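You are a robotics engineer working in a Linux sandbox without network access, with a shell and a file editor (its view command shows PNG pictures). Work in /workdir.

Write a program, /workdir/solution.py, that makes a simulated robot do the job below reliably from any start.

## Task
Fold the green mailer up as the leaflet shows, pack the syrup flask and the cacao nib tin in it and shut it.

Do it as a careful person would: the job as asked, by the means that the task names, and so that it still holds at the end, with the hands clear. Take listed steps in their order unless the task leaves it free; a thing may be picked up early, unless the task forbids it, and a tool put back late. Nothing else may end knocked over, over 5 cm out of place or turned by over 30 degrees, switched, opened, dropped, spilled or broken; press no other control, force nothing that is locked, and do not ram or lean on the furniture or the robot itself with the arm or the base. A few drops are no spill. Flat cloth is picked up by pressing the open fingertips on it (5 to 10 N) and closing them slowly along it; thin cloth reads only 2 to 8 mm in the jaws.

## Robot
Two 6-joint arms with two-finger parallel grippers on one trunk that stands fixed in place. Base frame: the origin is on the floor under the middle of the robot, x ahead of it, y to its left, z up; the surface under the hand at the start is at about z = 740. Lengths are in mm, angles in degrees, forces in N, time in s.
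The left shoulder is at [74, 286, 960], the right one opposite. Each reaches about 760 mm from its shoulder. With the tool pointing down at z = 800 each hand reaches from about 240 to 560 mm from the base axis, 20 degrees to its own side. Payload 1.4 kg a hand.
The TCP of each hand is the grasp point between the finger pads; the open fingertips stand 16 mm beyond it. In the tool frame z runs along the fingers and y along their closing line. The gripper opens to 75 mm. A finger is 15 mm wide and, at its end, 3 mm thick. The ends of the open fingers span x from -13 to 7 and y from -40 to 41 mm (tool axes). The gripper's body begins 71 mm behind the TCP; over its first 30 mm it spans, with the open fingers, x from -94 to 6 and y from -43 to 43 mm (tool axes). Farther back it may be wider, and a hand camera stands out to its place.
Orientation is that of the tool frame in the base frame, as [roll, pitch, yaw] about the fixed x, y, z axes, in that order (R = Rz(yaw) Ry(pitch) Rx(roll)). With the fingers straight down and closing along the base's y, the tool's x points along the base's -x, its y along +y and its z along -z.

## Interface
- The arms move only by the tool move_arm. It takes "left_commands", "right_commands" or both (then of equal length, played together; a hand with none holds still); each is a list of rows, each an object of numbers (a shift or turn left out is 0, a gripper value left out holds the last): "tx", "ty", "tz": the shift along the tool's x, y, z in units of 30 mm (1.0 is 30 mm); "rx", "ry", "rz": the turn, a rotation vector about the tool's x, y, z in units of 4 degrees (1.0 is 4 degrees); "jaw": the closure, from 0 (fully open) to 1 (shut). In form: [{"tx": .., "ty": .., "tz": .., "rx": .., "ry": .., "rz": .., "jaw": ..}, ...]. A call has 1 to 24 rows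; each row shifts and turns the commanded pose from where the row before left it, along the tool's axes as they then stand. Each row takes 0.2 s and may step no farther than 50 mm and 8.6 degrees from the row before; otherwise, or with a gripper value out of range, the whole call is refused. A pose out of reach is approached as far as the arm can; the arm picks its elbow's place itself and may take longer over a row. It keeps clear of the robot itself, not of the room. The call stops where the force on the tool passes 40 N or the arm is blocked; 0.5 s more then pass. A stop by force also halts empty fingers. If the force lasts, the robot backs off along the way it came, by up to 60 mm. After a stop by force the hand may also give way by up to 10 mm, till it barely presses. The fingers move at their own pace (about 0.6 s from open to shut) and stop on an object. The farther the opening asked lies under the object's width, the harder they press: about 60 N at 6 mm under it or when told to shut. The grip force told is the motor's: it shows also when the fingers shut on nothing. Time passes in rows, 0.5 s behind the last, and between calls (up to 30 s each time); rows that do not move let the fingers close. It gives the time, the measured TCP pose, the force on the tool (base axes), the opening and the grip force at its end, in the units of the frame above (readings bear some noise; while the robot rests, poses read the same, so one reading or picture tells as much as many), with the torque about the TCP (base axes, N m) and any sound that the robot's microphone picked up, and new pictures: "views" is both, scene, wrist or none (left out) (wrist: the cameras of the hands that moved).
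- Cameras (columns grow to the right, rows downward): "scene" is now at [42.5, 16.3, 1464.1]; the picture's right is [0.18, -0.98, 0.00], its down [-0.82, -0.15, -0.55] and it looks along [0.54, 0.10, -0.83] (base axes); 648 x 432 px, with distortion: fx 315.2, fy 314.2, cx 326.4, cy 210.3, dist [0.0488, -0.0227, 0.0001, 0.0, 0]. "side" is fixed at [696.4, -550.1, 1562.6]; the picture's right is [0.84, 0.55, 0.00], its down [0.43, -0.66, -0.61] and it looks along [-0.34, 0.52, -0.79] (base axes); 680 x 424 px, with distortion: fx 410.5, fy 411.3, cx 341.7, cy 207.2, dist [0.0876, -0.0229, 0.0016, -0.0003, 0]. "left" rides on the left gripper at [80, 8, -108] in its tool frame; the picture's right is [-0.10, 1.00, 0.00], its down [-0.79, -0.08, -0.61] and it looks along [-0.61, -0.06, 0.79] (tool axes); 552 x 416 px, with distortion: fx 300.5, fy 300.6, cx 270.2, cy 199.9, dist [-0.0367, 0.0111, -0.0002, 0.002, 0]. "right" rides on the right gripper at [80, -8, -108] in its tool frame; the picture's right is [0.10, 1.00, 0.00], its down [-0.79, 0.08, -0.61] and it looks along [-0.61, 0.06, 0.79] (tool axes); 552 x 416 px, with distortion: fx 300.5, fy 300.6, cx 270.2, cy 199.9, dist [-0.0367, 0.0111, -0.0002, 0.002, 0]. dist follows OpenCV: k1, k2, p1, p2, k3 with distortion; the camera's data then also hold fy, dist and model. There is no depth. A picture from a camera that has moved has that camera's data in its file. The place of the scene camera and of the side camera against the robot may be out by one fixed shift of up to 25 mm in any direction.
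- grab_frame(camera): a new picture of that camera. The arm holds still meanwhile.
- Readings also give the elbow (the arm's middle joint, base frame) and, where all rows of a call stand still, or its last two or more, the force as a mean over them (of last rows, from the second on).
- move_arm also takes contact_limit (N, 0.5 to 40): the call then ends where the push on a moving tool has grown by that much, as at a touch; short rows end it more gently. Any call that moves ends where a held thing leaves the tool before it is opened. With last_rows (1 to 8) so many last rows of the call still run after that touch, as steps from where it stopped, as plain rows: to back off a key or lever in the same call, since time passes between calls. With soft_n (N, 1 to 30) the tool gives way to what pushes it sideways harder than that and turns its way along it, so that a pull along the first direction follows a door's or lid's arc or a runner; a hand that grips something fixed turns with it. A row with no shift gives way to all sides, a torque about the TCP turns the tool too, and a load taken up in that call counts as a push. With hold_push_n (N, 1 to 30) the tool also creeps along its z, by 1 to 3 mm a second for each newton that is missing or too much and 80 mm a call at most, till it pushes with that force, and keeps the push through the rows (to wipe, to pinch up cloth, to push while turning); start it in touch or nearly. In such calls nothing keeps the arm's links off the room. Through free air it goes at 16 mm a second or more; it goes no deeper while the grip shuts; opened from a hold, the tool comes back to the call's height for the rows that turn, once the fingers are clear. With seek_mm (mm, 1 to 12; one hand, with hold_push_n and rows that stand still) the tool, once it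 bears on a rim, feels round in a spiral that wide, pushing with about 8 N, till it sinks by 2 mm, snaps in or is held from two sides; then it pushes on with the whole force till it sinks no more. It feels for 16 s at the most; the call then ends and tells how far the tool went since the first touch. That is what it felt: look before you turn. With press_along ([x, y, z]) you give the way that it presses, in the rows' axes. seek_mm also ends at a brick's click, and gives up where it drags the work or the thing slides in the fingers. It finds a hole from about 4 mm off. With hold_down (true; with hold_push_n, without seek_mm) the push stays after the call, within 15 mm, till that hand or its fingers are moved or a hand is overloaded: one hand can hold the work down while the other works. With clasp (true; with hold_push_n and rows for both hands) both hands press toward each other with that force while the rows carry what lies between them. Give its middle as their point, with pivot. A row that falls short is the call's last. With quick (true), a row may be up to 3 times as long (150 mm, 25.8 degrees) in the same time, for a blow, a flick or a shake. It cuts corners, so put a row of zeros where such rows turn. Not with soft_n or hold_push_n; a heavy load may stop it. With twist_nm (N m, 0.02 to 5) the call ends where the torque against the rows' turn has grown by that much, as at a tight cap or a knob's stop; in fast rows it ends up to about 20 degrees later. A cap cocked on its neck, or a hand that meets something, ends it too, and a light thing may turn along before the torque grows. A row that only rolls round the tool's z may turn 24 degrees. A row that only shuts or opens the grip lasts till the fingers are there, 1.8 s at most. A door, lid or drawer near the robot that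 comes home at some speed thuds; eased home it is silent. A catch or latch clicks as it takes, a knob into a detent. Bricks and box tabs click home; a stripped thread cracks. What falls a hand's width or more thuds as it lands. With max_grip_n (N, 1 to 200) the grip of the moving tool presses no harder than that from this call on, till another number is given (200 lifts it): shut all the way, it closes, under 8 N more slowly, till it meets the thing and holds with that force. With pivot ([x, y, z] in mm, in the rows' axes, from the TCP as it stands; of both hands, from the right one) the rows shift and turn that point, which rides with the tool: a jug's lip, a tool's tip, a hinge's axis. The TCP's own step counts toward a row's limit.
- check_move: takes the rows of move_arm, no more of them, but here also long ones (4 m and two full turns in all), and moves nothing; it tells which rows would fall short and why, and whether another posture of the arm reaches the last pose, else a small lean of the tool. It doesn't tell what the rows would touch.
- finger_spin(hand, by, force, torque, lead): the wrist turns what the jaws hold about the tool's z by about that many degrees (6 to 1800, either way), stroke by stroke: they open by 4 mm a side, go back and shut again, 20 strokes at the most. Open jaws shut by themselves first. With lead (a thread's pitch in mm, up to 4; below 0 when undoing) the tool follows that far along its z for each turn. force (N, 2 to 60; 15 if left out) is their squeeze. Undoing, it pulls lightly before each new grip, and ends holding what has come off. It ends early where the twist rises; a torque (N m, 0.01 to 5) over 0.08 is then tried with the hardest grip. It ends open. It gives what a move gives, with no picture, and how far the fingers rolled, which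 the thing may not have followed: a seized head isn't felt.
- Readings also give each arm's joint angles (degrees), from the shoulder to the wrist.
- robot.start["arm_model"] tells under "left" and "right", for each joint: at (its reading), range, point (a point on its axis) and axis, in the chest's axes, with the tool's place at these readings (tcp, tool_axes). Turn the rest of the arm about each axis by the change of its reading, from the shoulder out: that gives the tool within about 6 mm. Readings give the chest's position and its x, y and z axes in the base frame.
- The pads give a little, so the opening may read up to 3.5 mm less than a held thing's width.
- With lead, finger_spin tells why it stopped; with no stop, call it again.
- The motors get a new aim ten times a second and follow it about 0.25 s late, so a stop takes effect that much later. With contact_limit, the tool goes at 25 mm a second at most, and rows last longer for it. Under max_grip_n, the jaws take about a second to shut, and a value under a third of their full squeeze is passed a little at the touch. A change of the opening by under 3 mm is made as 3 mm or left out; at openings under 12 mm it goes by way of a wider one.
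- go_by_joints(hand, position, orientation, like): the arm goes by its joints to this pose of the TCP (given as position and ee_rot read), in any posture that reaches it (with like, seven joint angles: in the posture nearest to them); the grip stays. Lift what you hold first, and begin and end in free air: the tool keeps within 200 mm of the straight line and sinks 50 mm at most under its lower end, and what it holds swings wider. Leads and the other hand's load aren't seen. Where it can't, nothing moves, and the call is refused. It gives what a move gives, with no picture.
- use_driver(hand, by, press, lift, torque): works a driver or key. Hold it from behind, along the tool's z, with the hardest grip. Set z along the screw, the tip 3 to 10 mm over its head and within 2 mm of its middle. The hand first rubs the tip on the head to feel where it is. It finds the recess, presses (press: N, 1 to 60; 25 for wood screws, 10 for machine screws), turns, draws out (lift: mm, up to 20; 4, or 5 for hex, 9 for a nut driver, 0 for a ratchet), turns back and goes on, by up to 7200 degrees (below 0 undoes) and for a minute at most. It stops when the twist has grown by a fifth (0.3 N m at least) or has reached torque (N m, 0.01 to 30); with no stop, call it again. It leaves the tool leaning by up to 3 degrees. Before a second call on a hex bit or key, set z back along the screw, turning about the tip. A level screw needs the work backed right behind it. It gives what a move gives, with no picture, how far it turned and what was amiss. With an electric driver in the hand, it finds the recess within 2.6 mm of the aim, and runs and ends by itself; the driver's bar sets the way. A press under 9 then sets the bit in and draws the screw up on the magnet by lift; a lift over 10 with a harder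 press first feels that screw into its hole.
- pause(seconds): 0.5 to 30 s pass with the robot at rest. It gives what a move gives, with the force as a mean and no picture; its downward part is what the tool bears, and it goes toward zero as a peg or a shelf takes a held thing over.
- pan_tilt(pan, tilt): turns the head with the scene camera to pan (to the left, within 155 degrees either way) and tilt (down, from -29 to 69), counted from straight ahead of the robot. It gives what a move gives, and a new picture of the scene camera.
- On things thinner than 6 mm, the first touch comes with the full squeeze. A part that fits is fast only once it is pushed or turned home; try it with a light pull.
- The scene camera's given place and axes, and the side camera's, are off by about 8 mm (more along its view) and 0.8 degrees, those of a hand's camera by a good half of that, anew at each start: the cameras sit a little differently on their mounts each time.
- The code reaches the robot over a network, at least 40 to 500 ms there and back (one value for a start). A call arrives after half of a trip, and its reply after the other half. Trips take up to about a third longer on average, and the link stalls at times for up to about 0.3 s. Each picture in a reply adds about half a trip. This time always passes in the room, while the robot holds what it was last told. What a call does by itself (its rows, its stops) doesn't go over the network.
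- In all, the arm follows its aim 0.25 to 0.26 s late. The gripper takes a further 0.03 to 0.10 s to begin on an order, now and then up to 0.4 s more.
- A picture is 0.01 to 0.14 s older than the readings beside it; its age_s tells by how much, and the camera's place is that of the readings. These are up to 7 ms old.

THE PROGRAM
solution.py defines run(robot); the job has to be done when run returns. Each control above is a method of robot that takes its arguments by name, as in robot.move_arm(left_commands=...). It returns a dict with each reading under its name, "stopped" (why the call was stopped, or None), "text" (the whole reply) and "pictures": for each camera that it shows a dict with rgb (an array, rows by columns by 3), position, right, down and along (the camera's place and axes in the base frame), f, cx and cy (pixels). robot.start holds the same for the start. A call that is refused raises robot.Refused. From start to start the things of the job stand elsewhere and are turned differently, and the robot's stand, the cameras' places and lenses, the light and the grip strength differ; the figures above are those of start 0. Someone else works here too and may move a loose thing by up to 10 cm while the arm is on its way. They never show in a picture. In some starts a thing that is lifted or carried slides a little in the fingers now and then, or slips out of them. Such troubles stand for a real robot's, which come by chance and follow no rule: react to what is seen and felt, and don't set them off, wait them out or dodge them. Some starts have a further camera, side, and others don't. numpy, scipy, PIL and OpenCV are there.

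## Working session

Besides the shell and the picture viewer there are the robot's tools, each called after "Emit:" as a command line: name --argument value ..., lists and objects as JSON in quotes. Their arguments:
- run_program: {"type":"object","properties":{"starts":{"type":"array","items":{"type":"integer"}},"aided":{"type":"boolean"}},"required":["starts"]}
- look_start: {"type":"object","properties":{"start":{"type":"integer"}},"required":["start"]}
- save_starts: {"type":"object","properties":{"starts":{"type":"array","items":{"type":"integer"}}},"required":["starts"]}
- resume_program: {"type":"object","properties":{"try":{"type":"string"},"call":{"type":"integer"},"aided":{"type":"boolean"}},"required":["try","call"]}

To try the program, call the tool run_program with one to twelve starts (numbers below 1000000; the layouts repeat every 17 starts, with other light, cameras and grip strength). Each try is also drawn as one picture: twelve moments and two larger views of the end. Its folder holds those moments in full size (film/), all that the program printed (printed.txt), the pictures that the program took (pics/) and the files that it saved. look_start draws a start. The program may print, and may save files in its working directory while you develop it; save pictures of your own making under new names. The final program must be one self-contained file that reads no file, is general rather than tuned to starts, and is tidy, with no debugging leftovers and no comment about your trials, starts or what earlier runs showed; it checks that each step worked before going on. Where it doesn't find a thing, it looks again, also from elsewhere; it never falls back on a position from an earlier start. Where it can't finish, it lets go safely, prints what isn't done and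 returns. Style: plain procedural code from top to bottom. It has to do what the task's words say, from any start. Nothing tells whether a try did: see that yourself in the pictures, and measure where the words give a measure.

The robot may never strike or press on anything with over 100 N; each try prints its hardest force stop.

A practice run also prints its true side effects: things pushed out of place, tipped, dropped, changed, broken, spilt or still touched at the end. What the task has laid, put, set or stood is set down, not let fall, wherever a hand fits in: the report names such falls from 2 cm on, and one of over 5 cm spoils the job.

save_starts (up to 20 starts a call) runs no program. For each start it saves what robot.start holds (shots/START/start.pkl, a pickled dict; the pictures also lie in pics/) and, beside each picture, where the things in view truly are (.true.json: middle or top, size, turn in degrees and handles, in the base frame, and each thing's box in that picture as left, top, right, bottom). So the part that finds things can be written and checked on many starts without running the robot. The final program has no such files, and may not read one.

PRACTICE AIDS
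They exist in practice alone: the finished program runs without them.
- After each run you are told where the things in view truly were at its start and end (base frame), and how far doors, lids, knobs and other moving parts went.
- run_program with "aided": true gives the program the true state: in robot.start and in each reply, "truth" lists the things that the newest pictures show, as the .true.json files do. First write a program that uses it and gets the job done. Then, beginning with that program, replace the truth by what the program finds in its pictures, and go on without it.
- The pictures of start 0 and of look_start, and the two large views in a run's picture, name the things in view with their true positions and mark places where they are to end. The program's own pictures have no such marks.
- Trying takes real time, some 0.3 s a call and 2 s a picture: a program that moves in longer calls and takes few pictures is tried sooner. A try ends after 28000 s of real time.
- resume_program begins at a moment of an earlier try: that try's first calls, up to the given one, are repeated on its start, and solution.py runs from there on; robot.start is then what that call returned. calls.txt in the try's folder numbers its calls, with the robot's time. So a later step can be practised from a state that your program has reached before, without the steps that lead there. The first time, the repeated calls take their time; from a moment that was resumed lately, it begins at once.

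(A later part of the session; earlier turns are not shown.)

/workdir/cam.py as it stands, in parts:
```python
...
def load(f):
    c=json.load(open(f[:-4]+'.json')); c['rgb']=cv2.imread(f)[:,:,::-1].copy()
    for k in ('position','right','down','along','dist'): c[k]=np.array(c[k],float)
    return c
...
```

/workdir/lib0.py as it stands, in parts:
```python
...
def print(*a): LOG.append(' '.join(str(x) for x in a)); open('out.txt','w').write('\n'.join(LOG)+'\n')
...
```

```bash
cd /workdir && cat dev.py && cat e1.py && cat mk.sh && cat dry.py && cat model.py
```

```text
import pickle,time
T0=time.time()
np.set_printoptions(precision=1, suppress=True, linewidth=200)
LOG=[]
def log(*a):
    LOG.append(' '.join(str(x) for x in a)); open('out.txt','w').write('\n'.join(LOG)+'\n')
def local(pose): return compose(invert(box_frame(S['place'])),pose)
def ori(h,yaw=0,out=0,back=0):
    s=side(h); return rv([back,-s*out,0])@rot(2,90-s*yaw)@DOWN
def at(p,R,push=(0,0,0),point=(0,0,0)):
    B=box_frame(S['place']); return Spot(B[0]+B[1]@vec(*p),B[1]@R,B[1]@vec(*push),vec(*point))
def show(tag,*hands):
    r=S['reply']
    extra=[l for l in r['text'].split('\n') if not l.startswith(('t:','left_','right_','chest','head','left joints','right joints'))]
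    log(tag,'t',r['t'],*[f"| {h[0]} {local(here(h))[0]} lag {local(S['aim'][h])[0]-local(here(h))[0]} F {box_frame(S['place'])[1].T@force(h)} o {r[h+'_opening']:.0f}" for h in hands],'|',angles(),*[e[-110:] for e in extra])
def angles():
    T=S['reply'].get('truth',[]); o=[]
    for t in T:
        if 'now' in t and abs(t['now'])>1.5: o.append(''.join(w[0] for w in t['name'].split()[2:])+'=%.0f'%t['now'])
    for t in T:
        if t['name']=='green mailer': o.append('box(%d,%d,%d,%d,t%d)'%(*t['centre'],t['yaw'],t['tilt']))
    return ' '.join(sorted(o))
def ang(n):
    for t in S['reply'].get('truth',[]):
        if 'now' in t and ''.join(w[0] for w in t['name'].split()[2:])==n: return t['now']
def snap(*cams):
    for c in cams:
        r=S['robot'].grab_frame(camera=c); S['reply']={**S['reply'],**{k:r[k] for k in ('truth','pictures') if k in r}}
def plain(x):
    if isinstance(x,np.ndarray): return np.round(x,6).tolist()
    if isinstance(x,dict): return {k:plain(v) for k,v in x.items()}
    if isinstance(x,(list,tuple)): return [plain(v) for v in x]
    if isinstance(x,np.generic): return x.item()
    return x
def mark(name):
    open(name+'.state','w').write(repr(plain({k:S[k] for k in ('arm','place','command','aim','mount') if k in S}))); log('MARK',name,'t',S['reply']['t'],'calls',len(REC))
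REC=[]
class Spy:
    def __init__(s,r): s.r=r; s.start=r.start
    def __getattr__(s,n):
        f=getattr(s.r,n)
        def g(**k):
            o=f(**k)
            REC.append((n,{a:b for a,b in k.items() if 'commands' not in a},dict(S['command']),{a:b for a,b in o.items() if a!='pictures'}))
            pickle.dump(REC,open('rec.pkl','wb'))
            return o
        return g
def restore(robot,st):
    begin(Spy(robot)); S['arm']={h:np.array(v) for h,v in st['arm'].items()}; S['place']=np.array(st['place'])
    P=lambda v:(np.array(v[0]),Rotation.from_matrix(v[1]).as_matrix())
    S['command']={h:P(v) for h,v in st['command'].items()}
    if 'mount' in st: S['mount']={h:P(v) for h,v in st['mount'].items()}
    for h in HANDS:
        S['aim'][h]=Spot(*P(st['aim'][h]),np.array(st['aim'][h][2]),np.array(st['aim'][h][3])) if 'aim' in st else Spot(*corrected(h,S['command'][h]),np.zeros(3),np.zeros(3))
def truth_place(r):
    d={t['name']:t for t in r['truth']}; P=lambda n:np.array(d['green mailer '+n]['centre'][:2])
    v=sum(P('right '+n)-P('left '+n) for n in('inner wall','wall top','outer wall','front ear','back ear') if 'green mailer right '+n in d and 'green mailer left '+n in d)
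    return vec(*d['green mailer']['centre'][:2],np.degrees(np.arctan2(v[1],v[0])))
def park(h): return Spot(vec(280,330*side(h),940),DOWN,np.zeros(3),np.zeros(3))
class Stop(Exception): pass
def go(tag=None,**k):
    hands=[h for h in HANDS if h in k]; ok=move(**k)
    if tag or not ok: show(tag or 'FAIL',*hands)
    if not ok: raise Stop
def run(robot):
    try: main(robot)
    except Stop: log('stopped')
def lift(h,c,u0,L,R,off,N,name,hold,tops,tries=4):
    def P(r,a,z=0,N=0,T=0):
        u=vec(*u0,0)*np.cos(np.radians(a))+vec(0,0,np.sin(np.radians(a))); t=vec(0,0,np.cos(np.radians(a)))-vec(*u0,0)*np.sin(np.radians(a))
        return at(vec(*c,z)+r*u,R,-N*u+T*t,off)
    for k in range(tries):
        log('TRY',name,k)
        go('down',step=15,**{h:[P(L+6,0,10),P(L+6,0,2,0,-2.5)]})
        z0=local(here(h))[0][2]
        go('edge',step=4,**{h:[P(L,0,z0,2.5,-2.5),P(L,0,z0,N+1.5,-2.5)]})
        for t in tops:
            go(str(t[-1]),step=10,**{h:[P(L,a,z0,N,.5) for a in t]})
            miss=norm(here(h).p-S['aim'][h].p); log('     ',ang(name),miss)
            if miss>11 and ang(name)<8: break
        a=t[-1]
        go('off',step=12,**{h:[P(L,a,z0,0,0),P(L+14,a,z0+4)]})
        if ang(name)>6: return P
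def main(robot):
    restore(robot,ST); snap('scene')
    Rr=ori('right',90,35,0); H=lambda z,F=(0,0,0): at((20,8,z),Rr,F)
    R=ori('left',90,18,14); x=-25
    go(left=at((x,-131,50),R),right=H(50),gap=dict(left=0,right=70))
    go('hold',right=[H(7),H(7,(0,-1,-14))],step=15)
    P=lift('left',(x,-56.5),(0,-1),70.5,R,(0,0,0),3.5,'fw',None,[(0,3,6),(10,15,20),(26,32,38,45)],3)
    go(left=at((x,-131,100),R))
    go('free',left=park('left'),right=[H(5),H(100)],gap=dict(right=0))
    R=ori('right',0,14,18); Rl=ori('left',90,25,0); H=lambda z,F=(0,0,0): at((20,10,z),Rl,F)
    go(right=at((245,0,60),R),left=H(110),gap=dict(left=60))
    go('hold',left=[H(5),H(5,(0,0,-12))],step=20)
    lift('right',(93.2,0),(1,0),145,R,(0,0,0),2.5,'row',None,[(0,2,4),(7,10,14),(18,23,28),(34,40,46)],3)
    S['reply']=robot.pause(seconds=2); show('wait'); snap('side')
#!/bin/bash
# mk.sh exp.py [statefile]
( cat core.py; [ -f box.py ] && cat box.py; cat dev.py; [ -n "$2" ] && echo "ST=$(cat $2)"; cat $1 ) > solution.py
python3 -m py_compile solution.py
"""python3 dry.py [frames]: run solution.py against a kinematic stand-in and report clearances"""
import sys,os,numpy as np,cv2,pickle
import model
from model import *
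from mont import mont
G={'__name__':'dry'}; src=open('solution.py').read(); os.makedirs('drydir',exist_ok=True); st0=pickle.load(open('shots/1/start.pkl','rb')); os.chdir('drydir')
exec(compile(src,'solution.py','exec'),G); SS=G['S']; G['DRY']=True
want=[int(a) for a in sys.argv[1].split(',')] if len(sys.argv)>1 and sys.argv[1] else []
pend={}; gaps={h:0 for h in HANDS}; now={}; cmd={}; frames=[]; N=[0]
rf=G['rows_for']
def rows_for(h,spots): pend[h]=spots; return rf(h,spots)
G['rows_for']=rows_for; G['show']=lambda tag,*h: print('    ^',tag); G['log']=lambda *a: print('   ',*a); G['ang']=lambda n: SS.get('fold',{}).get(n,45); G['snap']=lambda *a:None
class Fake:
    start=st0; t=0
    def reply(s):
        r=dict(st0,stopped=None,text='',t=round(s.t,1))
        for h in now:
            p,R=G['commanded'](h,now[h]._replace(push=np.zeros(3))); r[h+'_position']=list(p-16*R[:,2]); r[h+'_ee_rot']=list(Rotation.from_matrix(R).as_euler('xyz',degrees=True)); r[h+'_opening']=gaps[h]; r[h+'_ft_force']=list(-now[h].push)
        return r
    def pause(s,**k): s.t+=k['seconds']; return s.reply()
    def __getattr__(s,n): return lambda **k: s.reply()
    def move_arm(s,**k):
        hs=[h for h in HANDS if h+'_commands' in k]; n=len(k[hs[0]+'_commands']); s.t+=.2*n+.8; N[0]+=1
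        for h in HANDS: now.setdefault(h,SS['aim'][h])
        for h in hs:
            for r in k[h+'_commands']:
                assert np.hypot(np.hypot(r['tx'],r['ty']),r['tz'])*30<=50 and np.hypot(np.hypot(r['rx'],r['ry']),r['rz'])*4<=8.6,r
                if 'jaw' in r: gaps[h]=75*(1-r['jaw'])
        w={}; B=G['box_frame'](SS['place']); A1=SS.get('fold',{}); A0=SS.get('fold0',A1)
        def note(key,v):
            if key not in w or v[0]<w[key][0]: w[key]=v
        for i in sorted(set(range(n-1,-1,-1 if n<8 else -2))):
            for h in hs: now[h]=pend[h][i]
            act={h:arm_parts(h,(now[h].p-now[h].R@now[h].point,now[h].R),gaps[h]) for h in HANDS}
            cp={h:G['commanded'](h,now[h]) for h in HANDS}; com={h:arm_parts(h,cp[h],gaps[h]) for h in HANDS}
            box=box_parts(A1,B)
            note('hands',clearance(act['left'],act['right'],40)+(i,)); note('cmd',clearance(com['left'],com['right'],30)+(i,))
            for h in hs:
                q,m=ik(h,cp[h]); note('ik',(round(m),h[0],np.int32(q),i))
                note('plate',clearance({k:v for k,v in com[h].items() if k not in('upper',)},{'':PLATE},40)+(h[0],i))
                big={k:v for k,v in act[h].items() if not k.endswith('.0')}
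                note('table',min((round(v[:,2].min()-740,1),k,h[0],i) for k,v in big.items()))
                if i==n-1 or not SS.get('moving'): note('box',clearance(big,box,15)+(h[0],i))
        lim=dict(hands=40,cmd=30,ik=12,plate=40,table=8,box=15)
        print(N[0],'t%.0f'%s.t,''.join(h[0] for h in hs),n,*['| %s %s'%(k,' '.join(str(x) for x in v)) for k,v in w.items() if v[0]<lim[k]])
        if N[0] in want:
            g=[(act['left'],(200,140,90)),(act['right'],(90,140,220)),(box,(90,190,90)),({'':PLATE},(120,120,120))]; L=B[0]+[0,0,70]
            for e in ((-700,0,330),(-80,-750,200),(-60,0,900)):
                im=render(g[:3] if e[0]<-500 else g,L+e,L,(440,360),750); cv2.putText(im,str(N[0]),(4,16),0,.6,(0,0,0)); frames.append(im)
        return s.reply()
G['run'](Fake()); os.chdir('..')
if frames: mont(frames,'v/a.png',3)
"""offline geometry: convex pieces of hands, arms, box; distances; rendering"""
import numpy as np, cv2, itertools
from scipy.spatial import ConvexHull
from core import *
def cuboid(x,y,z): return np.array(list(itertools.product(x,y,z)),float)
def cyl(a,b,r,n=10):
    a,b=np.array(a,float),np.array(b,float); d=unit(b-a); F=frame(d,vec(1,.3,.2) if abs(d[0])<.8 else vec(0,1,.2))
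    c=[r*(np.cos(t)*F[:,0]+np.sin(t)*F[:,1]) for t in np.arange(n)*2*np.pi/n]
    return np.vstack([a+c,b+c])
SECT=[(0,-5,3),(20,-23,5.5),(35,-37,10),(55,-62,19),(70,-90,27),(84,-92,27)]
def hand_parts(h,gap):
    P={}
    for s in (1,-1):
        for k in range(len(SECT)-1):
            P['f%+d.%d'%(s,k)]=np.vstack([cuboid((x,6),(s*gap/2,s*(gap/2+t)),(-d,)) for d,x,t in SECT[k:k+2]])
    P['body']=cuboid((-94,6),(-48,48),(-84,-117))
    P['motor']=cyl((-44,0,-117),(-44,0,-182),31)
    y=8*side(h)
    P['cam']=cuboid((-14,14),(-14,14),(-14,14))@rot(1,-38).T+[86,y,-134]
    P['rod']=cyl((-20,y*.3,-150),(80,y,-140),6,6)
    return P
def arm_parts(h,pose,gap):
    out={k:v@pose[1].T+pose[0] for k,v in hand_parts(h,gap).items()}
    q=ik(h,pose)[0]; p,R,O,A=chain(h,q); O=O[0]; A=A[0]
    out['j5']=cyl(O[4]-A[4]*side(h)*32,O[4]+A[4]*side(h)*88,31); out['l45b']=cyl(O[3],O[4]+A[4]*side(h)*60,30)
    out['j4']=cyl(O[3]-A[3]*38,O[3]+A[3]*38,33)
    out['l45']=cyl(O[3],O[4],30)
    d=unit(O[3]-O[2]); n=np.cross(A[2],d)
    e=O[2]+ (O[3]-O[2]) - 245*unit(rv(A[2]*13.76)@d)
    out['fore']=cyl(e+40*unit(O[3]-e),O[3],32)
    out['elbow']=cyl(O[2]-A[2]*50,O[2]+A[2]*50,45)
    out['upper']=cyl(O[1],O[2],38)
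    return out
PLATE=cuboid((-200,160),(-420,420),(853,893))
def gjk(A,B):
    """distance between convex hulls of point sets (0 if they overlap)"""
    from scipy.optimize import nnls
    v=A.mean(0)-B.mean(0); W=[]
    for it in range(40):
        w=A[np.argmin(A@v)]-B[np.argmax(B@v)]
        if W and v@v-v@w<1e-3*np.sqrt(v@v)+1e-9: break
        W.append(w); M=np.array(W).T
        lam=nnls(np.vstack([M,np.full(len(W),1e4)]),np.r_[0,0,0,1e4])[0]; lam/=lam.sum()
        v=M@lam; W=[x for x,l in zip(W,lam) if l>1e-9]
        if v@v<1e-3: return 0.
    return norm(v)
def depth(A,B):
    D=(A[:,None]-B[None]).reshape(-1,3)
    try: return float(ConvexHull(D).equations[:,3].max())
    except Exception: return 0.
def clearance(P,Q,cap=60):
    """(signed distance, names) of the nearest pair"""
    cs=lambda D:[(k,v,v.mean(0),np.linalg.norm(v-v.mean(0),axis=1).max()) for k,v in D.items()]
    pairs=sorted([(norm(c-d)-r-s,k,l,v,w) for k,v,c,r in cs(P) for l,w,d,s in cs(Q)],key=lambda t:t[0])
    best=(cap,'','')
    for lb,k,l,v,w in pairs:
        if lb>max(best[0],0): break
        g=gjk(v,w)
        if g==0: g=depth(v,w)
        if g<best[0]: best=(round(g,1),k,l)
    return best
# panels: parent, hinge point, outward direction, polygon (flat coordinates)
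PAN={'base':(None,None,None,[(-93.2,-56.5),(93.2,-56.5),(93.2,56.5),(-93.2,56.5)]),
 'fw':('base',(0,-56.5),(0,-1),[(-90,-124.6),(90,-124.6),(90,-56.5),(-90,-56.5)]),
 'bw':('base',(0,56.5),(0,1),[(-90,56.5),(90,56.5),(90,125.6),(-90,125.6)]),
 'l':('bw',(0,125.6),(0,1),[(-83,125.6),(83,125.6),(83,235.3),(-83,235.3)]),
 'tf':('l',(0,235.3),(0,1),[(-77.7,235.3),(77.7,235.3),(77.7,279),(75.5,288),(69,295),(60,297.3),(-60,297.3),(-69,295),(-75.5,288),(-77.7,279)])}
for n,s in (('r',1),('l',-1)):
    m=lambda L:[(s*x,y) for x,y in L]
    PAN[n+'ow']=('base',(s*93.2,0),(s,0),m([(93.2,-57.2),(162.3,-57.2),(162.3,57.2),(93.2,57.2)]))
    PAN[n+'wt']=(n+'ow',(s*162.3,0),(s,0),m([(162.3,-53.2),(169,-53.2),(169,53.2),(162.3,53.2)]))
    PAN[n+'iw']=(n+'wt',(s*169,0),(s,0),m([(169,-53.2),(235.7,-50.8),(235.7,50.8),(169,53.2)]))
    PAN[n+'fe']=('fw',(s*90,0),(s,0),m([(90,-122.5),(120,-121),(143,-108),(143,-62),(140,-58.8),(90,-58.8)]))
    PAN[n+'be']=('bw',(s*90,0),(s,0),m([(90,122.5),(120,121),(143,108),(143,62),(140,58.8),(90,58.8)]))
    PAN[n+'lw']=('l',(s*82,0),(s,0),m([(82,127),(100,131.7),(112.5,138.3),(125,148.7),(135,161),(142.5,174),(142.5,207.5),(82,229)]))
def panel_poses(A):
    T={}
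    for k,(par,c,u,poly) in PAN.items():
        if par is None: T[k]=(np.zeros(3),np.eye(3)); continue
        c=vec(*c,1.4); R=rv(np.cross(vec(*u,0),[0,0,1])*A.get(k,0)); T[k]=compose(T[par],(c-R@c,R))
    return T
def box_parts(A,B=(np.zeros(3),np.eye(3))):
    out={}
    for k,T in panel_poses(A).items():
        T=compose(B,T); out[k]=np.array([(x,y,z) for x,y in PAN[k][3] for z in (0,2.8)])@T[1].T+T[0]
    return out
def render(groups,eye,look,size=(520,420),f=900,base=None,proj=None):
    """groups: list of (dict of point sets, colour); z-buffered"""
    eye=np.array(eye,float); z=unit(np.array(look,float)-eye); x=unit(np.cross(z,[0,1e-3,1])); R=np.column_stack([x,np.cross(z,x),z])
    img=np.full((size[1],size[0],3),235,np.uint8); zb=np.zeros(size[::-1])
    for D,col in groups:
        for P in D.values():
            H=ConvexHull(P); Y=(P-eye)@R
            if Y[:,2].min()<20: continue
            uv=Y[:,:2]/Y[:,2:]*f+np.array(size)/2
            for s,e in zip(H.simplices,H.equations):
                if e[:3]@eye+e[3]<=0: continue
                a,b=np.clip(uv[s].min(0).astype(int),0,size),np.clip(uv[s].max(0).astype(int)+2,0,size)
                if (b<=a).any(): continue
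                m=np.zeros((b-a)[::-1],np.uint8); cv2.fillConvexPoly(m,np.int32((uv[s]-a)*16),1,8,4)
                v,u=np.nonzero(m); u=u+a[0]; v=v+a[1]
                d=np.c_[(u-size[0]/2)/f,(v-size[1]/2)/f,np.ones(len(u))]@(R.T@e[:3])/-(e[:3]@eye+e[3]); d=np.clip(d,1/Y[s,2].max(),1/Y[s,2].min())
                ok=d>zb[v,u]; zb[v[ok],u[ok]]=d[ok]
                img[v[ok],u[ok]]=np.array(col)*(.55+.45*(e[:3]@unit([-.4,.3,.85])))
    return img
def wire(img,pic,cam,D,col,k=1):
    for P in D.values():
        if ((P-cam[0])@cam[1][:,2]).min()<20: continue
        uv=project(pic,cam,P); cv2.polylines(img,[cv2.convexHull(np.int32((uv+.5)*k))],True,col,1,cv2.LINE_AA)
```

View /workdir/start0/pics/000_side.png

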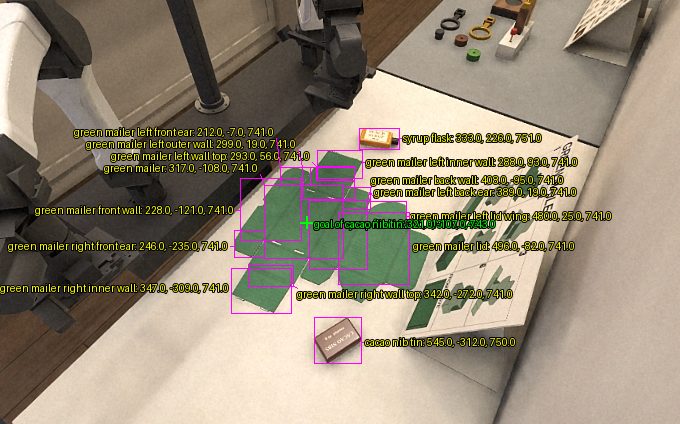

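```bash
cd /workdir && ls runs/021_start1 runs/021_start1/pics runs/021_start1/film; cat runs/021_start1/out.txt; cat shots/1/pics/*scene.true.json | python3 -c "
import json,sys
d=json.load(sys.stdin)
d=d if isinstance(d,list) else d.get('things',d)
for t in d: print(t)
" | cut -c1-420
```

```text
runs/021_start1:
calls.txt
film
film.png
out.txt
pics
printed.txt
rec.pkl
solution.py

runs/021_start1/film:
00_40s.png
01_44s.png
02_51s.png
03_63s.png
04_70s.png
05_75s.png
06_83s.png
07_89s.png
08_94s.png
09_107s.png
10_114s.png
11_114s.png

runs/021_start1/pics:
025_scene.json
025_scene.png
073_side.json
073_side.png
hold t 50.9 | r [16.6 14.1 10.6] lag [ 3.4 -6.1 -3.6] F [-1.   1.5 14.8] o 70 | box(377,31,741,-87,t0)
TRY fw 0
down t 52.7 | l [ -27.5 -135.4    3.2] lag [ 2.5  2.4 -1.2] F [-2.  -1.9 10.9] o 0 | box(377,31,741,-87,t0)
edge t 54.3 | l [ -30.4 -126.9    2.9] lag [ 5.4 -0.1  0.4] F [-2.  -6.2  3.9] o 0 | box(378,31,741,-87,t0)
6 t 55.7 | l [ -30.5 -126.7    7. ] lag [5.5 0.1 3.6] F [-0.4 -3.6 -0.8] o 0 | box(378,31,741,-87,t0) fw=3
      3.0 6.605340940978056
20 t 57.1 | l [ -20.5 -109.6   31.4] lag [ -4.5 -13.2  -4. ] F [-0.  -0.5 -0.9] o 0 | box(378,31,741,-87,t0)
      0.8 14.488629902223694
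off t 58.8 | l [ -22.3 -134.2   35. ] lag [-2.7 -1.7  1.2] F [ 0.2  0.6 -1. ] o 0 | box(378,31,741,-87,t0)
TRY fw 1
down t 60.4 | l [ -27.3 -137.     3.3] lag [ 2.3  4.  -1.3] F [-0.4 -2.1  9.4] o 0 | box(378,31,741,-87,t0)
edge t 62.0 | l [ -29.  -125.9    3.4] lag [ 4.  -1.1 -0.1] F [ 0.2 -4.6  4.9] o 0 | box(378,31,741,-87,t0)
6 t 63.5 | l [ -29.4 -125.9    7.1] lag [ 4.4 -0.7  3.5] F [-0.8 -1.9 -1. ] o 0 | box(378,31,741,-87,t0) fw=3
      2.8 5.658114149627677
20 t 64.9 | l [ -18.7 -109.2   30.8] lag [ -6.3 -13.5  -3.5] F [ 0.1 -1.2 -0.2] o 0 | box(378,31,741,-87,t0)
      0.7 15.319247463397717
off t 66.5 | l [ -23.1 -134.4   35.8] lag [-1.9 -1.5  0.4] F [ 1.   0.7 -0.9] o 0 | box(378,31,741,-87,t0)
TRY fw 2
down t 68.2 | l [ -27.8 -136.4    3.4] lag [ 2.8  3.4 -1.4] F [ 0.4 -2.   6.4] o 0 | box(378,31,741,-87,t0)
edge t 69.8 | l [ -29.5 -125.2    3.6] lag [ 4.5 -1.8 -0.2] F [-0.1 -5.3  4.5] o 0 | box(379,31,741,-87,t0)
6 t 71.2 | l [ -29.7 -125.4    8.2] lag [ 4.7 -1.3  2.6] F [ 2.  -0.9 -3.1] o 0 | box(379,31,741,-87,t0) fw=3
      3.2 5.510604165114119
20 t 72.6 | l [ -21.2 -108.7   31.6] lag [ -3.8 -14.   -4.1] F [-1.9 -1.2 -0.2] o 0 | box(379,31,741,-87,t0)
      1.0 15.125605790281982
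off t 74.2 | l [ -22.7 -134.2   36.1] lag [-2.3 -1.7  0.2] F [0.8 0.2 0.2] o 0 | box(379,31,741,-87,t0)
free t 79.6 | l [-302.2  -81.   198.4] lag [-1.7  0.6  1.6] F [-0.3  0.2  0. ] o 0 | r [23.6  6.7 94.1] lag [-3.6  1.3  5.9] F [ 0.7 -0.4 -0.3] o 0 | box(377,31,742,-87,t0)
hold t 85.8 | l [20.6 10.2  6.4] lag [-0.6 -0.2 -1.4] F [ 1.9  1.2 12. ] o 60 | box(377,31,741,-87,t0)
TRY row 0
down t 87.9 | r [244.5  -3.8   2.9] lag [-0.3  3.8 -0.9] F [1.3 0.5 8.5] o 0 | box(377,31,741,-87,t0)
edge t 89.3 | r [238.   -5.3   3.7] lag [ 0.2  5.3 -0.8] F [2.5 1.6 0.2] o 0 | box(376,31,741,-88,t0)
4 t 90.7 | r [238.4  -7.1   8.5] lag [-0.5  7.1  4.5] F [ 1.4 -0.2 -0.9] o 0 | box(376,31,741,-88,t0) row=2
      1.6 8.417288448952881
14 t 92.3 | r [225.3  -0.6  36.9] lag [8.6 0.6 1. ] F [ 0.4 -0.8 -0.5] o 0 | box(376,31,741,-88,t0)
      0.3 8.680735821660317
28 t 94.4 | r [211.8  -3.7  68.1] lag [9.5 3.7 2.8] F [ 0.3  0.6 -0.5] o 0 | box(376,31,741,-88,t0)
      0.3 10.528022207566297
46 t 96.4 | r [185.4  -4.9 102.6] lag [8.5 4.9 4.6] F [-0.6 -0.4 -1.5] o 0 | box(376,31,741,-88,t0)
      0.3 10.856659901989806
off t 97.8 | r [204.2  -2.2 116.1] lag [-0.6  2.2  5.1] F [-0.4 -1.6 -1. ] o 0 | box(376,31,741,-88,t0)
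TRY row 1
down t 100.8 | r [244.8  -2.7   3. ] lag [-0.6  2.7 -1. ] F [-0.6 -1.6  5. ] o 0 | box(376,31,741,-88,t0)
edge t 102.2 | r [237.4  -4.4   3.3] lag [ 0.8  4.4 -0.3] F [ 3.8 -0.1  0.9] o 0 | box(376,32,741,-88,t0)
4 t 103.7 | r [237.6  -4.6  10.4] lag [0.2 4.6 2.7] F [ 1.4 -0.4 -1.9] o 0 | box(376,32,741,-88,t0) row=3
      2.6 5.332571183233974
14 t 105.3 | r [233.8  -5.6  34.2] lag [0.1 5.6 3.8] F [ 2.8  0.  -0.8] o 0 | box(376,32,741,-88,t0) riw=5 row=8 rwt=6
      7.9 6.76066668871252
28 t 107.3 | r [220.2  -3.6  65.6] lag [1.  3.6 5.4] F [ 2.3 -2.1  0.3] o 0 | box(376,32,741,-88,t0) riw=10 row=17 rwt=11
      16.9 6.588194034037192
46 t 109.4 | r [192.4  -5.7  98.9] lag [1.6 5.7 8.4] F [ 1.6 -0.2  0. ] o 0 | box(376,32,741,-88,t0) riw=10 row=36 rwt=11
      36.0 10.227083562200152
off t 110.8 | r [204.1  -1.4 117.7] lag [-0.5  1.4  3.7] F [-2.   0.5 -1. ] o 0 | box(376,32,741,-88,t0) row=9
wait t 113.5 | box(376,32,741,-88,t0) row=9
{'name': 'green mailer', 'centre': [377.0, 31.0, 741.0], 'size': [186.0, 113.0, 3.0], 'yaw': -87.0, 'tilt': 0, 'foot_top_z': [740.0, 743.0], 'box': [282, 183, 358, 228]}
{'name': 'syrup flask', 'centre': [363.0, 335.0, 751.0], 'size': [108.0, 52.0, 22.0], 'yaw': 62.0, 'tilt': 0, 'foot_top_z': [740.0, 762.0], 'box': [174, 195, 219, 227]}
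{'name': 'green mailer inside', 'top': [381.0, 31.0, 743.0], 'size': [142.0, 86.0], 'yaw': -87.0}
{'name': 'cacao nib tin', 'centre': [369.0, -333.0, 750.0], 'size': [80.0, 52.0, 20.0], 'yaw': 85.0, 'tilt': 0, 'foot_top_z': [740.0, 760.0], 'box': [448, 193, 486, 216]}
{'name': 'green mailer left outer wall', 'centre': [370.0, 159.0, 741.0], 'moves': 'turns', 'axis': [1.0, 0.06, 0.0], 'pivot': [372.0, 124.0, 741.0], 'now': -0.0, 'shut_open': [90.0, 0.0], 'box': [252, 187, 282, 231]}
{'name': 'green mailer left wall top', 'centre': [368.0, 197.0, 741.0], 'moves': 'turns', 'axis': [1.0, 0.06, 0.0], 'pivot': [368.0, 193.0, 741.0], 'now': 0.0, 'shut_open': [90.0, 0.0], 'box': [250, 190, 254, 229]}
{'name': 'green mailer right front ear', 'centre': [294.0, -89.0, 741.0], 'handles': [[299.0, -108.0, 741.0]], 'moves': 'turns', 'axis': [-1.0, -0.06, 0.0], 'pivot': [290.0, -64.0, 741.0], 'now': -0.0, 'shut_open': [90.0, 0.0], 'box': [357, 223, 381, 249]}
{'name': 'green mailer left inner wall', 'centre': [366.0, 234.0, 741.0], 'handles': [[364.0, 260.0, 741.0]], 'moves': 'turns', 'axis': [1.0, 0.06, 0.0], 'pivot': [368.0, 200.0, 741.0], 'now': 0.0, 'shut_open': [90.0, 0.0], 'box': [221, 190, 252, 230]}
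{'name': 'green mailer right outer wall', 'centre': [384.0, -97.0, 741.0], 'moves': 'turns', 'axis': [-1.0, -0.06, 0.0], 'pivot': [382.0, -62.0, 741.0], 'now': -0.0, 'shut_open': [90.0, 0.0], 'box': [353, 181, 387, 223]}
{'name': 'green mailer right wall top', 'centre': [386.0, -134.0, 741.0], 'moves': 'turns', 'axis': [-1.0, -0.06, 0.0], 'pivot': [386.0, -131.0, 741.0], 'now': 0.0, 'shut_open': [90.0, 0.0], 'box': [380, 183, 389, 221]}
{'name': 'green mailer left front ear', 'centre': [281.0, 141.0, 741.0], 'handles': [[284.0, 161.0, 741.0]], 'moves': 'turns', 'axis': [1.0, 0.06, 0.0], 'pivot': [281.0, 116.0, 741.0], 'now': -0.0, 'shut_open': [90.0, 0.0], 'box': [260, 229, 283, 254]}
{'name': 'green mailer right inner wall', 'centre': [388.0, -172.0, 741.0], 'handles': [[390.0, -198.0, 741.0]], 'moves': 'turns', 'axis': [-1.0, -0.06, 0.0], 'pivot': [386.0, -138.0, 741.0], 'now': 0.0, 'shut_open': [90.0, 0.0], 'box': [382, 182, 416, 220]}
{'name': 'green mailer left back ear', 'centre': [460.0, 151.0, 741.0], 'handles': [[455.0, 170.0, 741.0]], 'moves': 'turns', 'axis': [1.0, 0.06, 0.0], 'pivot': [464.0, 126.0, 741.0], 'now': 0.0, 'shut_open': [90.0, 0.0], 'box': [262, 166, 283, 188]}
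{'name': 'green mailer front wall', 'centre': [287.0, 26.0, 741.0], 'moves': 'turns', 'axis': [-0.06, 1.0, 0.0], 'pivot': [321.0, 28.0, 741.0], 'now': 0.0, 'shut_open': [90.0, 0.0], 'box': [283, 223, 361, 255]}
{'name': 'green mailer right back ear', 'centre': [473.0, -79.0, 741.0], 'handles': [[470.0, -98.0, 741.0]], 'moves': 'turns', 'axis': [-1.0, -0.06, 0.0], 'pivot': [474.0, -53.0, 741.0], 'now': 0.0, 'shut_open': [90.0, 0.0], 'box': [350, 162, 369, 183]}
{'name': 'green mailer back wall', 'centre': [468.0, 36.0, 741.0], 'moves': 'turns', 'axis': [0.06, -1.0, 0.0], 'pivot': [434.0, 34.0, 741.0], 'now': -0.0, 'shut_open': [90.0, 0.0], 'box': [282, 161, 352, 188]}
```

```bash
cd /workdir && for r in 017 018 019 020; do echo "=== $r"; d=$(ls -d runs/${r}_*); sed -n '/^def main/,$p' $d/solution.py | cut -c1-200 | head -24; cut -c1-150 $d/out.txt | head -42; done
```

```text
=== 017
def main(robot):
    restore(robot,ST); snap('scene')
    h='left'; R=ori(h,90,5,14); off=vec(0,37.5,0); x=-35
    if (R@off)[1]>0: off=-off
    Rr=ori('right',90,28,0); H=lambda z,F=(0,0,0): at((72,8,z),Rr,F)
    def P(r,a,z=0,N=0,T=0):
        u=vec(0,-np.cos(np.radians(a)),np.sin(np.radians(a))); t=vec(0,u[2],-u[1])
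        return at(vec(x,-56.5,z)+r*u,R,-N*u+T*t,off)
    go(left=P(78,0,50),right=H(50),gap=75)
    go('hold',right=[H(4),H(4,(0,0,-20))],left=[P(78,0,10),P(78,0,2)],step=15)
    go('down',left=P(78,0,2,0,-1.5),rest=1)
    z0=local(here(h))[0][2]
    go('near',left=P(67,0,z0,1,-.3),step=4)
    go('edge',left=P(68,0,z0,6,0),right=H(4,(0,-4,-20)))
    go('6',left=[P(68,a,z0,6,t) for a,t in ((0,1),(3,1.5),(6,1.5))],step=3)
    go('20',left=[P(68,a,z0,6,2) for a in (10,15,20)],step=4)
    go('50',left=[P(68,a,z0,6,2) for a in range(25,55,5)],step=6)
    go('unload',left=P(68,50,z0,0,0),right=H(4,(0,0,-20)))
    go('off',left=P(95,45,4),step=10)
    if ang('fw')<10: return
    R=ori(h,90,15,20); off=vec(0,0,0)
    go(left=P(100,50),gap=0,step=15); go(left=[P(75,15),P(50,15)],step=10)
    for a in (70,90,110,130):
        go(str(a),left=P(48,a,0,0,2),step=8)
hold t 51.0 | l [ -34.8 -132.4    3.3] lag [-0.2 -2.1 -1.3] F [-1.3 -0.2  2.7] o 75 | r [69.1 16.2  7.9] lag [ 2.9 -8.2 -3.9] F [-0.6  5.7 19. ] o 74 
down t 52.1 | l [ -34.4 -132.7    3.2] lag [-0.6 -1.8 -1.2] F [0.7 0.7 5.1] o 75 | box(377,31,741,-87,t0)
near t 53.6 | l [ -38.9 -128.4    2.8] lag [3.9 4.9 0.5] F [-1.3 -3.5  1.7] o 75 | box(377,31,741,-87,t0)
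edge t 54.8 | l [ -42.7 -125.3    3.4] lag [ 7.7  0.8 -0.2] F [ 0.5 -5.9 -2.5] o 75 | r [66.1 18.   9.5] lag [  5.9 -10.   -5.5] F [-1.3  7.8 18.5] o 
6 t 56.6 | l [ -42.7 -125.3    4.9] lag [7.7 1.2 5.5] F [ 0.2 -5.6 -5.6] o 75 | box(378,31,741,-87,t0)
20 t 58.6 | l [ -48.7 -123.9   17.4] lag [13.7  3.5  9.1] F [-1.1 -7.6 -5.3] o 74 | box(378,31,741,-87,t0)
50 t 60.7 | l [ -57.8 -126.7   36.7] lag [22.8 26.4 18.6] F [-1.  -9.  -6.7] o 74 | box(378,31,742,-88,t0)
unload t 61.9 | l [ -51.5 -130.1   45. ] lag [16.5 29.8 10.4] F [-2.3 -5.4 -0.8] o 75 | r [68.9 16.7  8. ] lag [ 3.1 -8.7 -4. ] F [ 0.5  0.4 20.2] o 7
off t 63.3 | l [ -34.4 -122.3   70. ] lag [-0.6 -1.3  1.1] F [ 0.1  0.2 -0.1] o 75 | box(378,31,741,-88,t0)
=== 018
def main(robot):
    restore(robot,ST); snap('scene')
    h='left'; R=ori(h,90,18,14); off=vec(0,0,0); x=-25
    Rr=ori('right',90,35,0); H=lambda z,F=(0,0,0): at((25,24,z),Rr,F)
    def P(r,a,z=0,N=0,T=0):
        u=vec(0,-np.cos(np.radians(a)),np.sin(np.radians(a))); t=vec(0,u[2],-u[1])
        return at(vec(x,-56.5,z)+r*u,R,-N*u+T*t,off)
    go(left=P(76,0,50),right=H(50),gap=dict(left=0,right=50))
    go('hold',right=[H(5),H(5,(0,0,-20))],left=[P(76,0,10),P(76,0,2)],step=15)
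    go('down',left=P(76,0,2,0,-1.5))
    z0=local(here(h))[0][2]
    go('near',left=P(70,0,z0,1,-.3),step=4)
    go('edge',left=P(70,0,z0,6,0),right=H(5,(0,-4,-20)))
    go('6',left=[P(70,a,z0,6,t) for a,t in ((0,1),(3,1.5),(6,1.5))],step=3)
    go('20',left=[P(70,a,z0,6,2) for a in (10,15,20)],step=4)
    go('45',left=[P(70,a,z0,5,2) for a in range(25,50,5)],step=6)
    go('unload',left=P(70,45,z0,0,0),right=H(5,(0,0,-20)))
    go('off',left=P(90,40,4),step=10)
    if ang('fw')>10:
        go(left=[P(74,8),P(50,15)],step=10); R=ori(h,90,30,14); x=-45
        for a in (70,90,115):
            go(str(a),left=P(48,a,0,0,2),step=8)
            go('  back',left=P(52,a-55,0),step=15)
        go(left=P(52,60,80))
hold t 51.2 | l [ -23.5 -132.2    3.8] lag [-1.5 -0.3 -1.8] F [-0.9 -0.7  2.6] o 0 | r [20.  29.   8.8] lag [ 5.  -5.  -3.8] F [ 0.1  2.3 20.6] o 50 |
down t 52.2 | l [ -23.2 -132.6    3.8] lag [-1.8  0.1 -1.8] F [-0.4  0.3  4.3] o 0 | box(377,31,741,-87,t0)
near t 53.4 | l [ -26.3 -127.6    3.8] lag [1.3 1.1 0.1] F [-0.8 -1.   0.5] o 0 | box(377,31,741,-87,t0)
edge t 55.1 | l [ -25.9 -128.9    3.7] lag [0. 0. 0.] F [ 0.4 -1.   2.6] o 0 | r [21.7 29.9  9.6] lag [0. 0. 0.] F [-0.5  0.6  0.1] o 50 | box(378,32,
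stopped
=== 019
def main(robot):
    restore(robot,ST); snap('scene')
    h='left'; R=ori(h,90,18,14); off=vec(0,0,0); x=-25
    Rr=ori('right',90,35,0); H=lambda z,F=(0,0,0): at((25,24,z),Rr,F)
    def P(r,a,z=0,N=0,T=0):
        u=vec(0,-np.cos(np.radians(a)),np.sin(np.radians(a))); t=vec(0,u[2],-u[1])
        return at(vec(x,-56.5,z)+r*u,R,-N*u+T*t,off)
    go(left=P(76,0,50),right=H(50),gap=dict(left=0,right=50))
    go('hold',right=[H(5),H(5,(0,0,-13))],left=[P(76,0,10),P(76,0,2)],step=15)
    go('down',left=P(76,0,2,0,-1.5))
    z0=local(here(h))[0][2]
    go('near',left=P(70,0,z0,1,-.3),step=4)
    go('edge',left=P(70,0,z0,6,0),right=H(5,(0,-3,-13)))
    go('6',left=[P(70,a,z0,6,t) for a,t in ((0,1),(3,1.5),(6,1.5))],step=3)
    go('20',left=[P(70,a,z0,6,2) for a in (10,15,20)],step=4)
    go('45',left=[P(70,a,z0,5,2) for a in range(25,50,5)],step=6)
    go('unload',left=P(70,45,z0,0,0),right=H(5,(0,0,-13)))
    go('off',left=P(90,40,4),step=10)
    if ang('fw')>10:
        go(left=[P(74,8),P(50,15)],step=10); R=ori(h,90,30,14); x=-45
        for a in (70,90,115):
            go(str(a),left=P(48,a,0,0,2),step=8)
            go('  back',left=P(52,a-55,0),step=15)
        go(left=P(52,60,80))
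hold t 50.7 | l [ -24.2 -132.     3.6] lag [-0.8 -0.5 -1.6] F [-1.2 -1.8  5.2] o 0 | r [22.8 28.9  9. ] lag [ 2.2 -4.9 -4. ] F [ 1.   1.7 13.4] o 50 |
down t 51.9 | l [ -24.  -131.7    3.5] lag [-1.  -0.8 -1.5] F [-0.6 -0.8  7.4] o 0 | box(377,31,741,-87,t0)
near t 53.1 | l [ -25.6 -127.5    4.4] lag [ 0.6  1.  -0.9] F [-1.4 -1.2 -0.6] o 0 | box(377,31,741,-87,t0)
edge t 54.4 | l [ -28.2 -127.     3.4] lag [3.2 0.5 0.1] F [-1.1 -7.2  1.2] o 0 | r [20.9 28.9 10.2] lag [ 4.1 -4.9 -5.2] F [-1.   4.6 11.1] o 50 | bo
6 t 56.4 | l [ -27.7 -126.4    8.8] lag [2.7 0.3 2.1] F [ 0.  -5.4  0.8] o 0 | box(378,31,741,-87,t0) fw=4
20 t 58.4 | l [-15.7 -92.   39.2] lag [ -9.3 -30.2 -11.8] F [-0.2 -0.2 -1.1] o 0 | box(378,31,741,-87,t0)
45 t 61.3 | l [-24.5 -84.2  57.8] lag [ -0.5 -21.8  -4.8] F [ 0.4 -0.4 -1.8] o 0 | box(378,31,741,-87,t0)
unload t 62.4 | l [ -25.2 -104.3   51.5] lag [ 0.2 -1.7  1.5] F [-0.3  0.9 -0.6] o 0 | r [23.7 29.   9.2] lag [ 1.3 -5.  -4.2] F [-0.2  2.3 14.9] o 50
off t 63.8 | l [ -24.7 -125.2   61. ] lag [-0.3 -0.3  0.8] F [ 0.4  1.  -2. ] o 0 | box(378,31,741,-87,t0)
free t 67.9 | l [-302.8  -84.4  198.4] lag [-1.1  4.   1.6] F [-0.1 -1.4 -0.5] o 0 | r [28.8 23.4 94.3] lag [-3.8  0.6  5.7] F [ 0.   0.1 -1.2] o 0 | 
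hold t 74.3 | l [19.2  9.8  6.1] lag [ 0.8  0.2 -1.1] F [ 0.4  1.7 11.2] o 40 | r [245.2   0.7   0.8] lag [-0.  -0.7  0.2] F [ 0.7 -0.4  3.4] o 0 | bo
edge t 75.9 | r [238.8   0.7   0.9] lag [-1.6 -0.7 -0.1] F [ 4.4 -0.3  0.6] o 0 | box(378,31,741,-87,t0)
10 t 78.2 | r [222.6  -0.9  25.6] lag [12.4  0.9  0.2] F [ 0.7  2.4 -0.9] o 0 | box(378,31,741,-87,t0)
25 t 80.2 | r [214.   -3.5  59.2] lag [8.8 3.5 2.1] F [ 0.4  0.2 -0.2] o 0 | box(378,31,741,-87,t0)
45 t 82.7 | r [187.5  -4.2  97. ] lag [6.1 4.2 4.2] F [-0.4  1.  -0.4] o 0 | box(378,31,741,-87,t0)
off t 84.1 | r [225.8  -2.9 107.6] lag [1.5 2.9 5.7] F [-0.2 -1.6 -0.5] o 0 | box(378,31,741,-87,t0)
wait t 86.9 | box(378,31,741,-87,t0)
=== 020
def main(robot):
    restore(robot,ST); snap('scene')
    h='left'; x=-35
    Rr=ori('right',90,35,0); H=lambda z,F=(0,0,0): at((35,22,z),Rr,F)
    def P(r,a,z=0,N=0,T=0):
        u=vec(0,-np.cos(np.radians(a)),np.sin(np.radians(a))); t=vec(0,u[2],-u[1])
        return at(vec(x,-56.5,z)+r*u,R,-N*u+T*t,off)
    first=True
    for lean,N,calls in ((12,6,[(3,6,10,15,20,26,32,38,45)]),(12,6,[(2,),(4,),(6,),(9,),(12,),(16,),(20,),(26,32),(38,45)]),(20,8,[(3,6,10),(15,20),(26,32,38,45)])):
        R=ori(h,90,6,lean); off=vec(0,22,0); log('TRY',lean,N)
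        if (R@off)[1]>0: off=-off
        if first:
            go(left=P(75,0,50),right=H(50),gap=dict(left=44,right=50))
            go('hold',right=[H(7),H(7,(0,0,-13))],left=[P(75,0,10),P(75,0,2,0,-1.5)],step=15); first=False
        else: go('down',left=[P(75,0,10),P(75,0,2,0,-1.5)],step=15)
        z0=local(here(h))[0][2]
        go('edge',left=[P(68,0,z0,2,-1.5),P(68,0,z0,N,-1.5)],right=[H(7,(0,0,-13)),H(7,(0,-3,-13))],step=4)
        for c in calls:
            go(str(c[-1]),left=[P(68,a,z0,N,1) for a in c],step=9); log('     ',ang('fw'),np.round(68*np.sin(np.radians(ang('fw')))-local(here(h))[0][2]+z0,2))
            if c[-1]>8 and ang('fw')<2: break
        a=c[-1]
        go('off',left=[P(68,a,z0,0,0),P(84,a,z0+8)],right=H(7,(0,0,-13)),step=12)
        if ang('fw')>8: break
    else: return
TRY 12 6
hold t 50.5 | l [ -34.6 -131.7    3. ] lag [-0.4  0.2 -1. ] F [-1.6 -0.8  3.2] o 44 | r [34.  28.   9.7] lag [ 1.  -6.  -2.7] F [-1.2  3.9 12.3] o 50 
edge t 52.4 | l [ -36.5 -120.5    3.2] lag [ 1.5 -4.  -0.2] F [-1.6 -5.2 -0.1] o 45 | r [31.6 27.4 11.1] lag [ 3.4 -5.4 -4.1] F [-0.2  5.  12.2] o 50 
45 t 55.1 | l [-29.8 -80.5  51. ] lag [ -5.2 -24.1   0.1] F [-0.8 -0.6 -0.4] o 44 | box(381,32,741,-89,t0)
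      0.0 -47.99
off t 57.0 | l [ -35.5 -115.5   67.1] lag [ 0.5 -0.4  3.3] F [-0.1  0.1 -1. ] o 44 | r [35.2 25.4  9. ] lag [-0.2 -3.4 -2. ] F [-0.3  1.9 12.8] o 50 |
TRY 12 6
down t 59.0 | l [ -33.6 -132.1    3.2] lag [-1.4  0.6 -1.2] F [ 0.9 -0.   4.1] o 44 | box(381,32,741,-89,t0)
edge t 60.9 | l [ -36.8 -120.2    3.1] lag [ 1.8 -4.3  0.1] F [-1.  -6.5  1.2] o 45 | r [32.2 26.6 10.4] lag [ 2.8 -4.6 -3.4] F [-2.4  4.8 11. ] o 50 
2 t 61.9 | l [ -36.3 -120.     4.4] lag [ 1.3 -4.4  1.2] F [-0.8 -5.8 -1. ] o 45 | box(381,31,741,-89,t0)
      0.6 -0.47
4 t 62.9 | l [ -36.2 -120.1    5.4] lag [ 1.2 -4.2  2.5] F [-0.1 -3.7 -0.6] o 45 | box(381,31,741,-89,t0)
      1.5 -0.42
6 t 63.9 | l [-27.5 -97.7  14.6] lag [ -7.5 -26.4  -4.2] F [-0.1  0.3 -1.7] o 44 | box(381,31,741,-89,t0)
      1.2 -9.93
9 t 64.9 | l [-22.2 -91.7  21.9] lag [-12.8 -31.9  -8.1] F [ 0.2 -0.5 -0.7] o 44 | box(381,31,741,-89,t0)
      1.2 -17.27
off t 66.7 | l [ -32.4 -137.2   24.3] lag [-2.6 -2.3  0.1] F [ 0.9  1.  -0.7] o 44 | r [35.1 25.6  9. ] lag [-0.1 -3.6 -2. ] F [ 0.2  1.4 13.8] o 50 |
TRY 20 8
down t 68.1 | l [ -35.  -133.1    3.2] lag [ 0.   1.6 -1.2] F [ 0.3 -1.4  5.7] o 44 | box(381,31,741,-89,t0)
edge t 70.0 | l [ -37.8 -117.1    5.2] lag [ 2.8 -7.4 -2. ] F [-1.8 -5.1  0. ] o 45 | r [32.9 27.  10.6] lag [ 2.1 -5.  -3.6] F [ 1.   3.1 14.6] o 50 
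10 t 71.4 | l [-25.1 -88.   27.4] lag [ -9.9 -35.4 -12.3] F [ 0.9  0.1 -1.1] o 44 | box(383,31,741,-90,t0)
      0.5 -23.56
off t 73.5 | l [ -33.4 -137.5   24.4] lag [-1.6 -1.8  1.4] F [1.5 0.9 0.2] o 44 | r [36.  25.3  8.6] lag [-1.  -3.3 -1.6] F [-0.7  1.1 14. ] o 50 | bo
```

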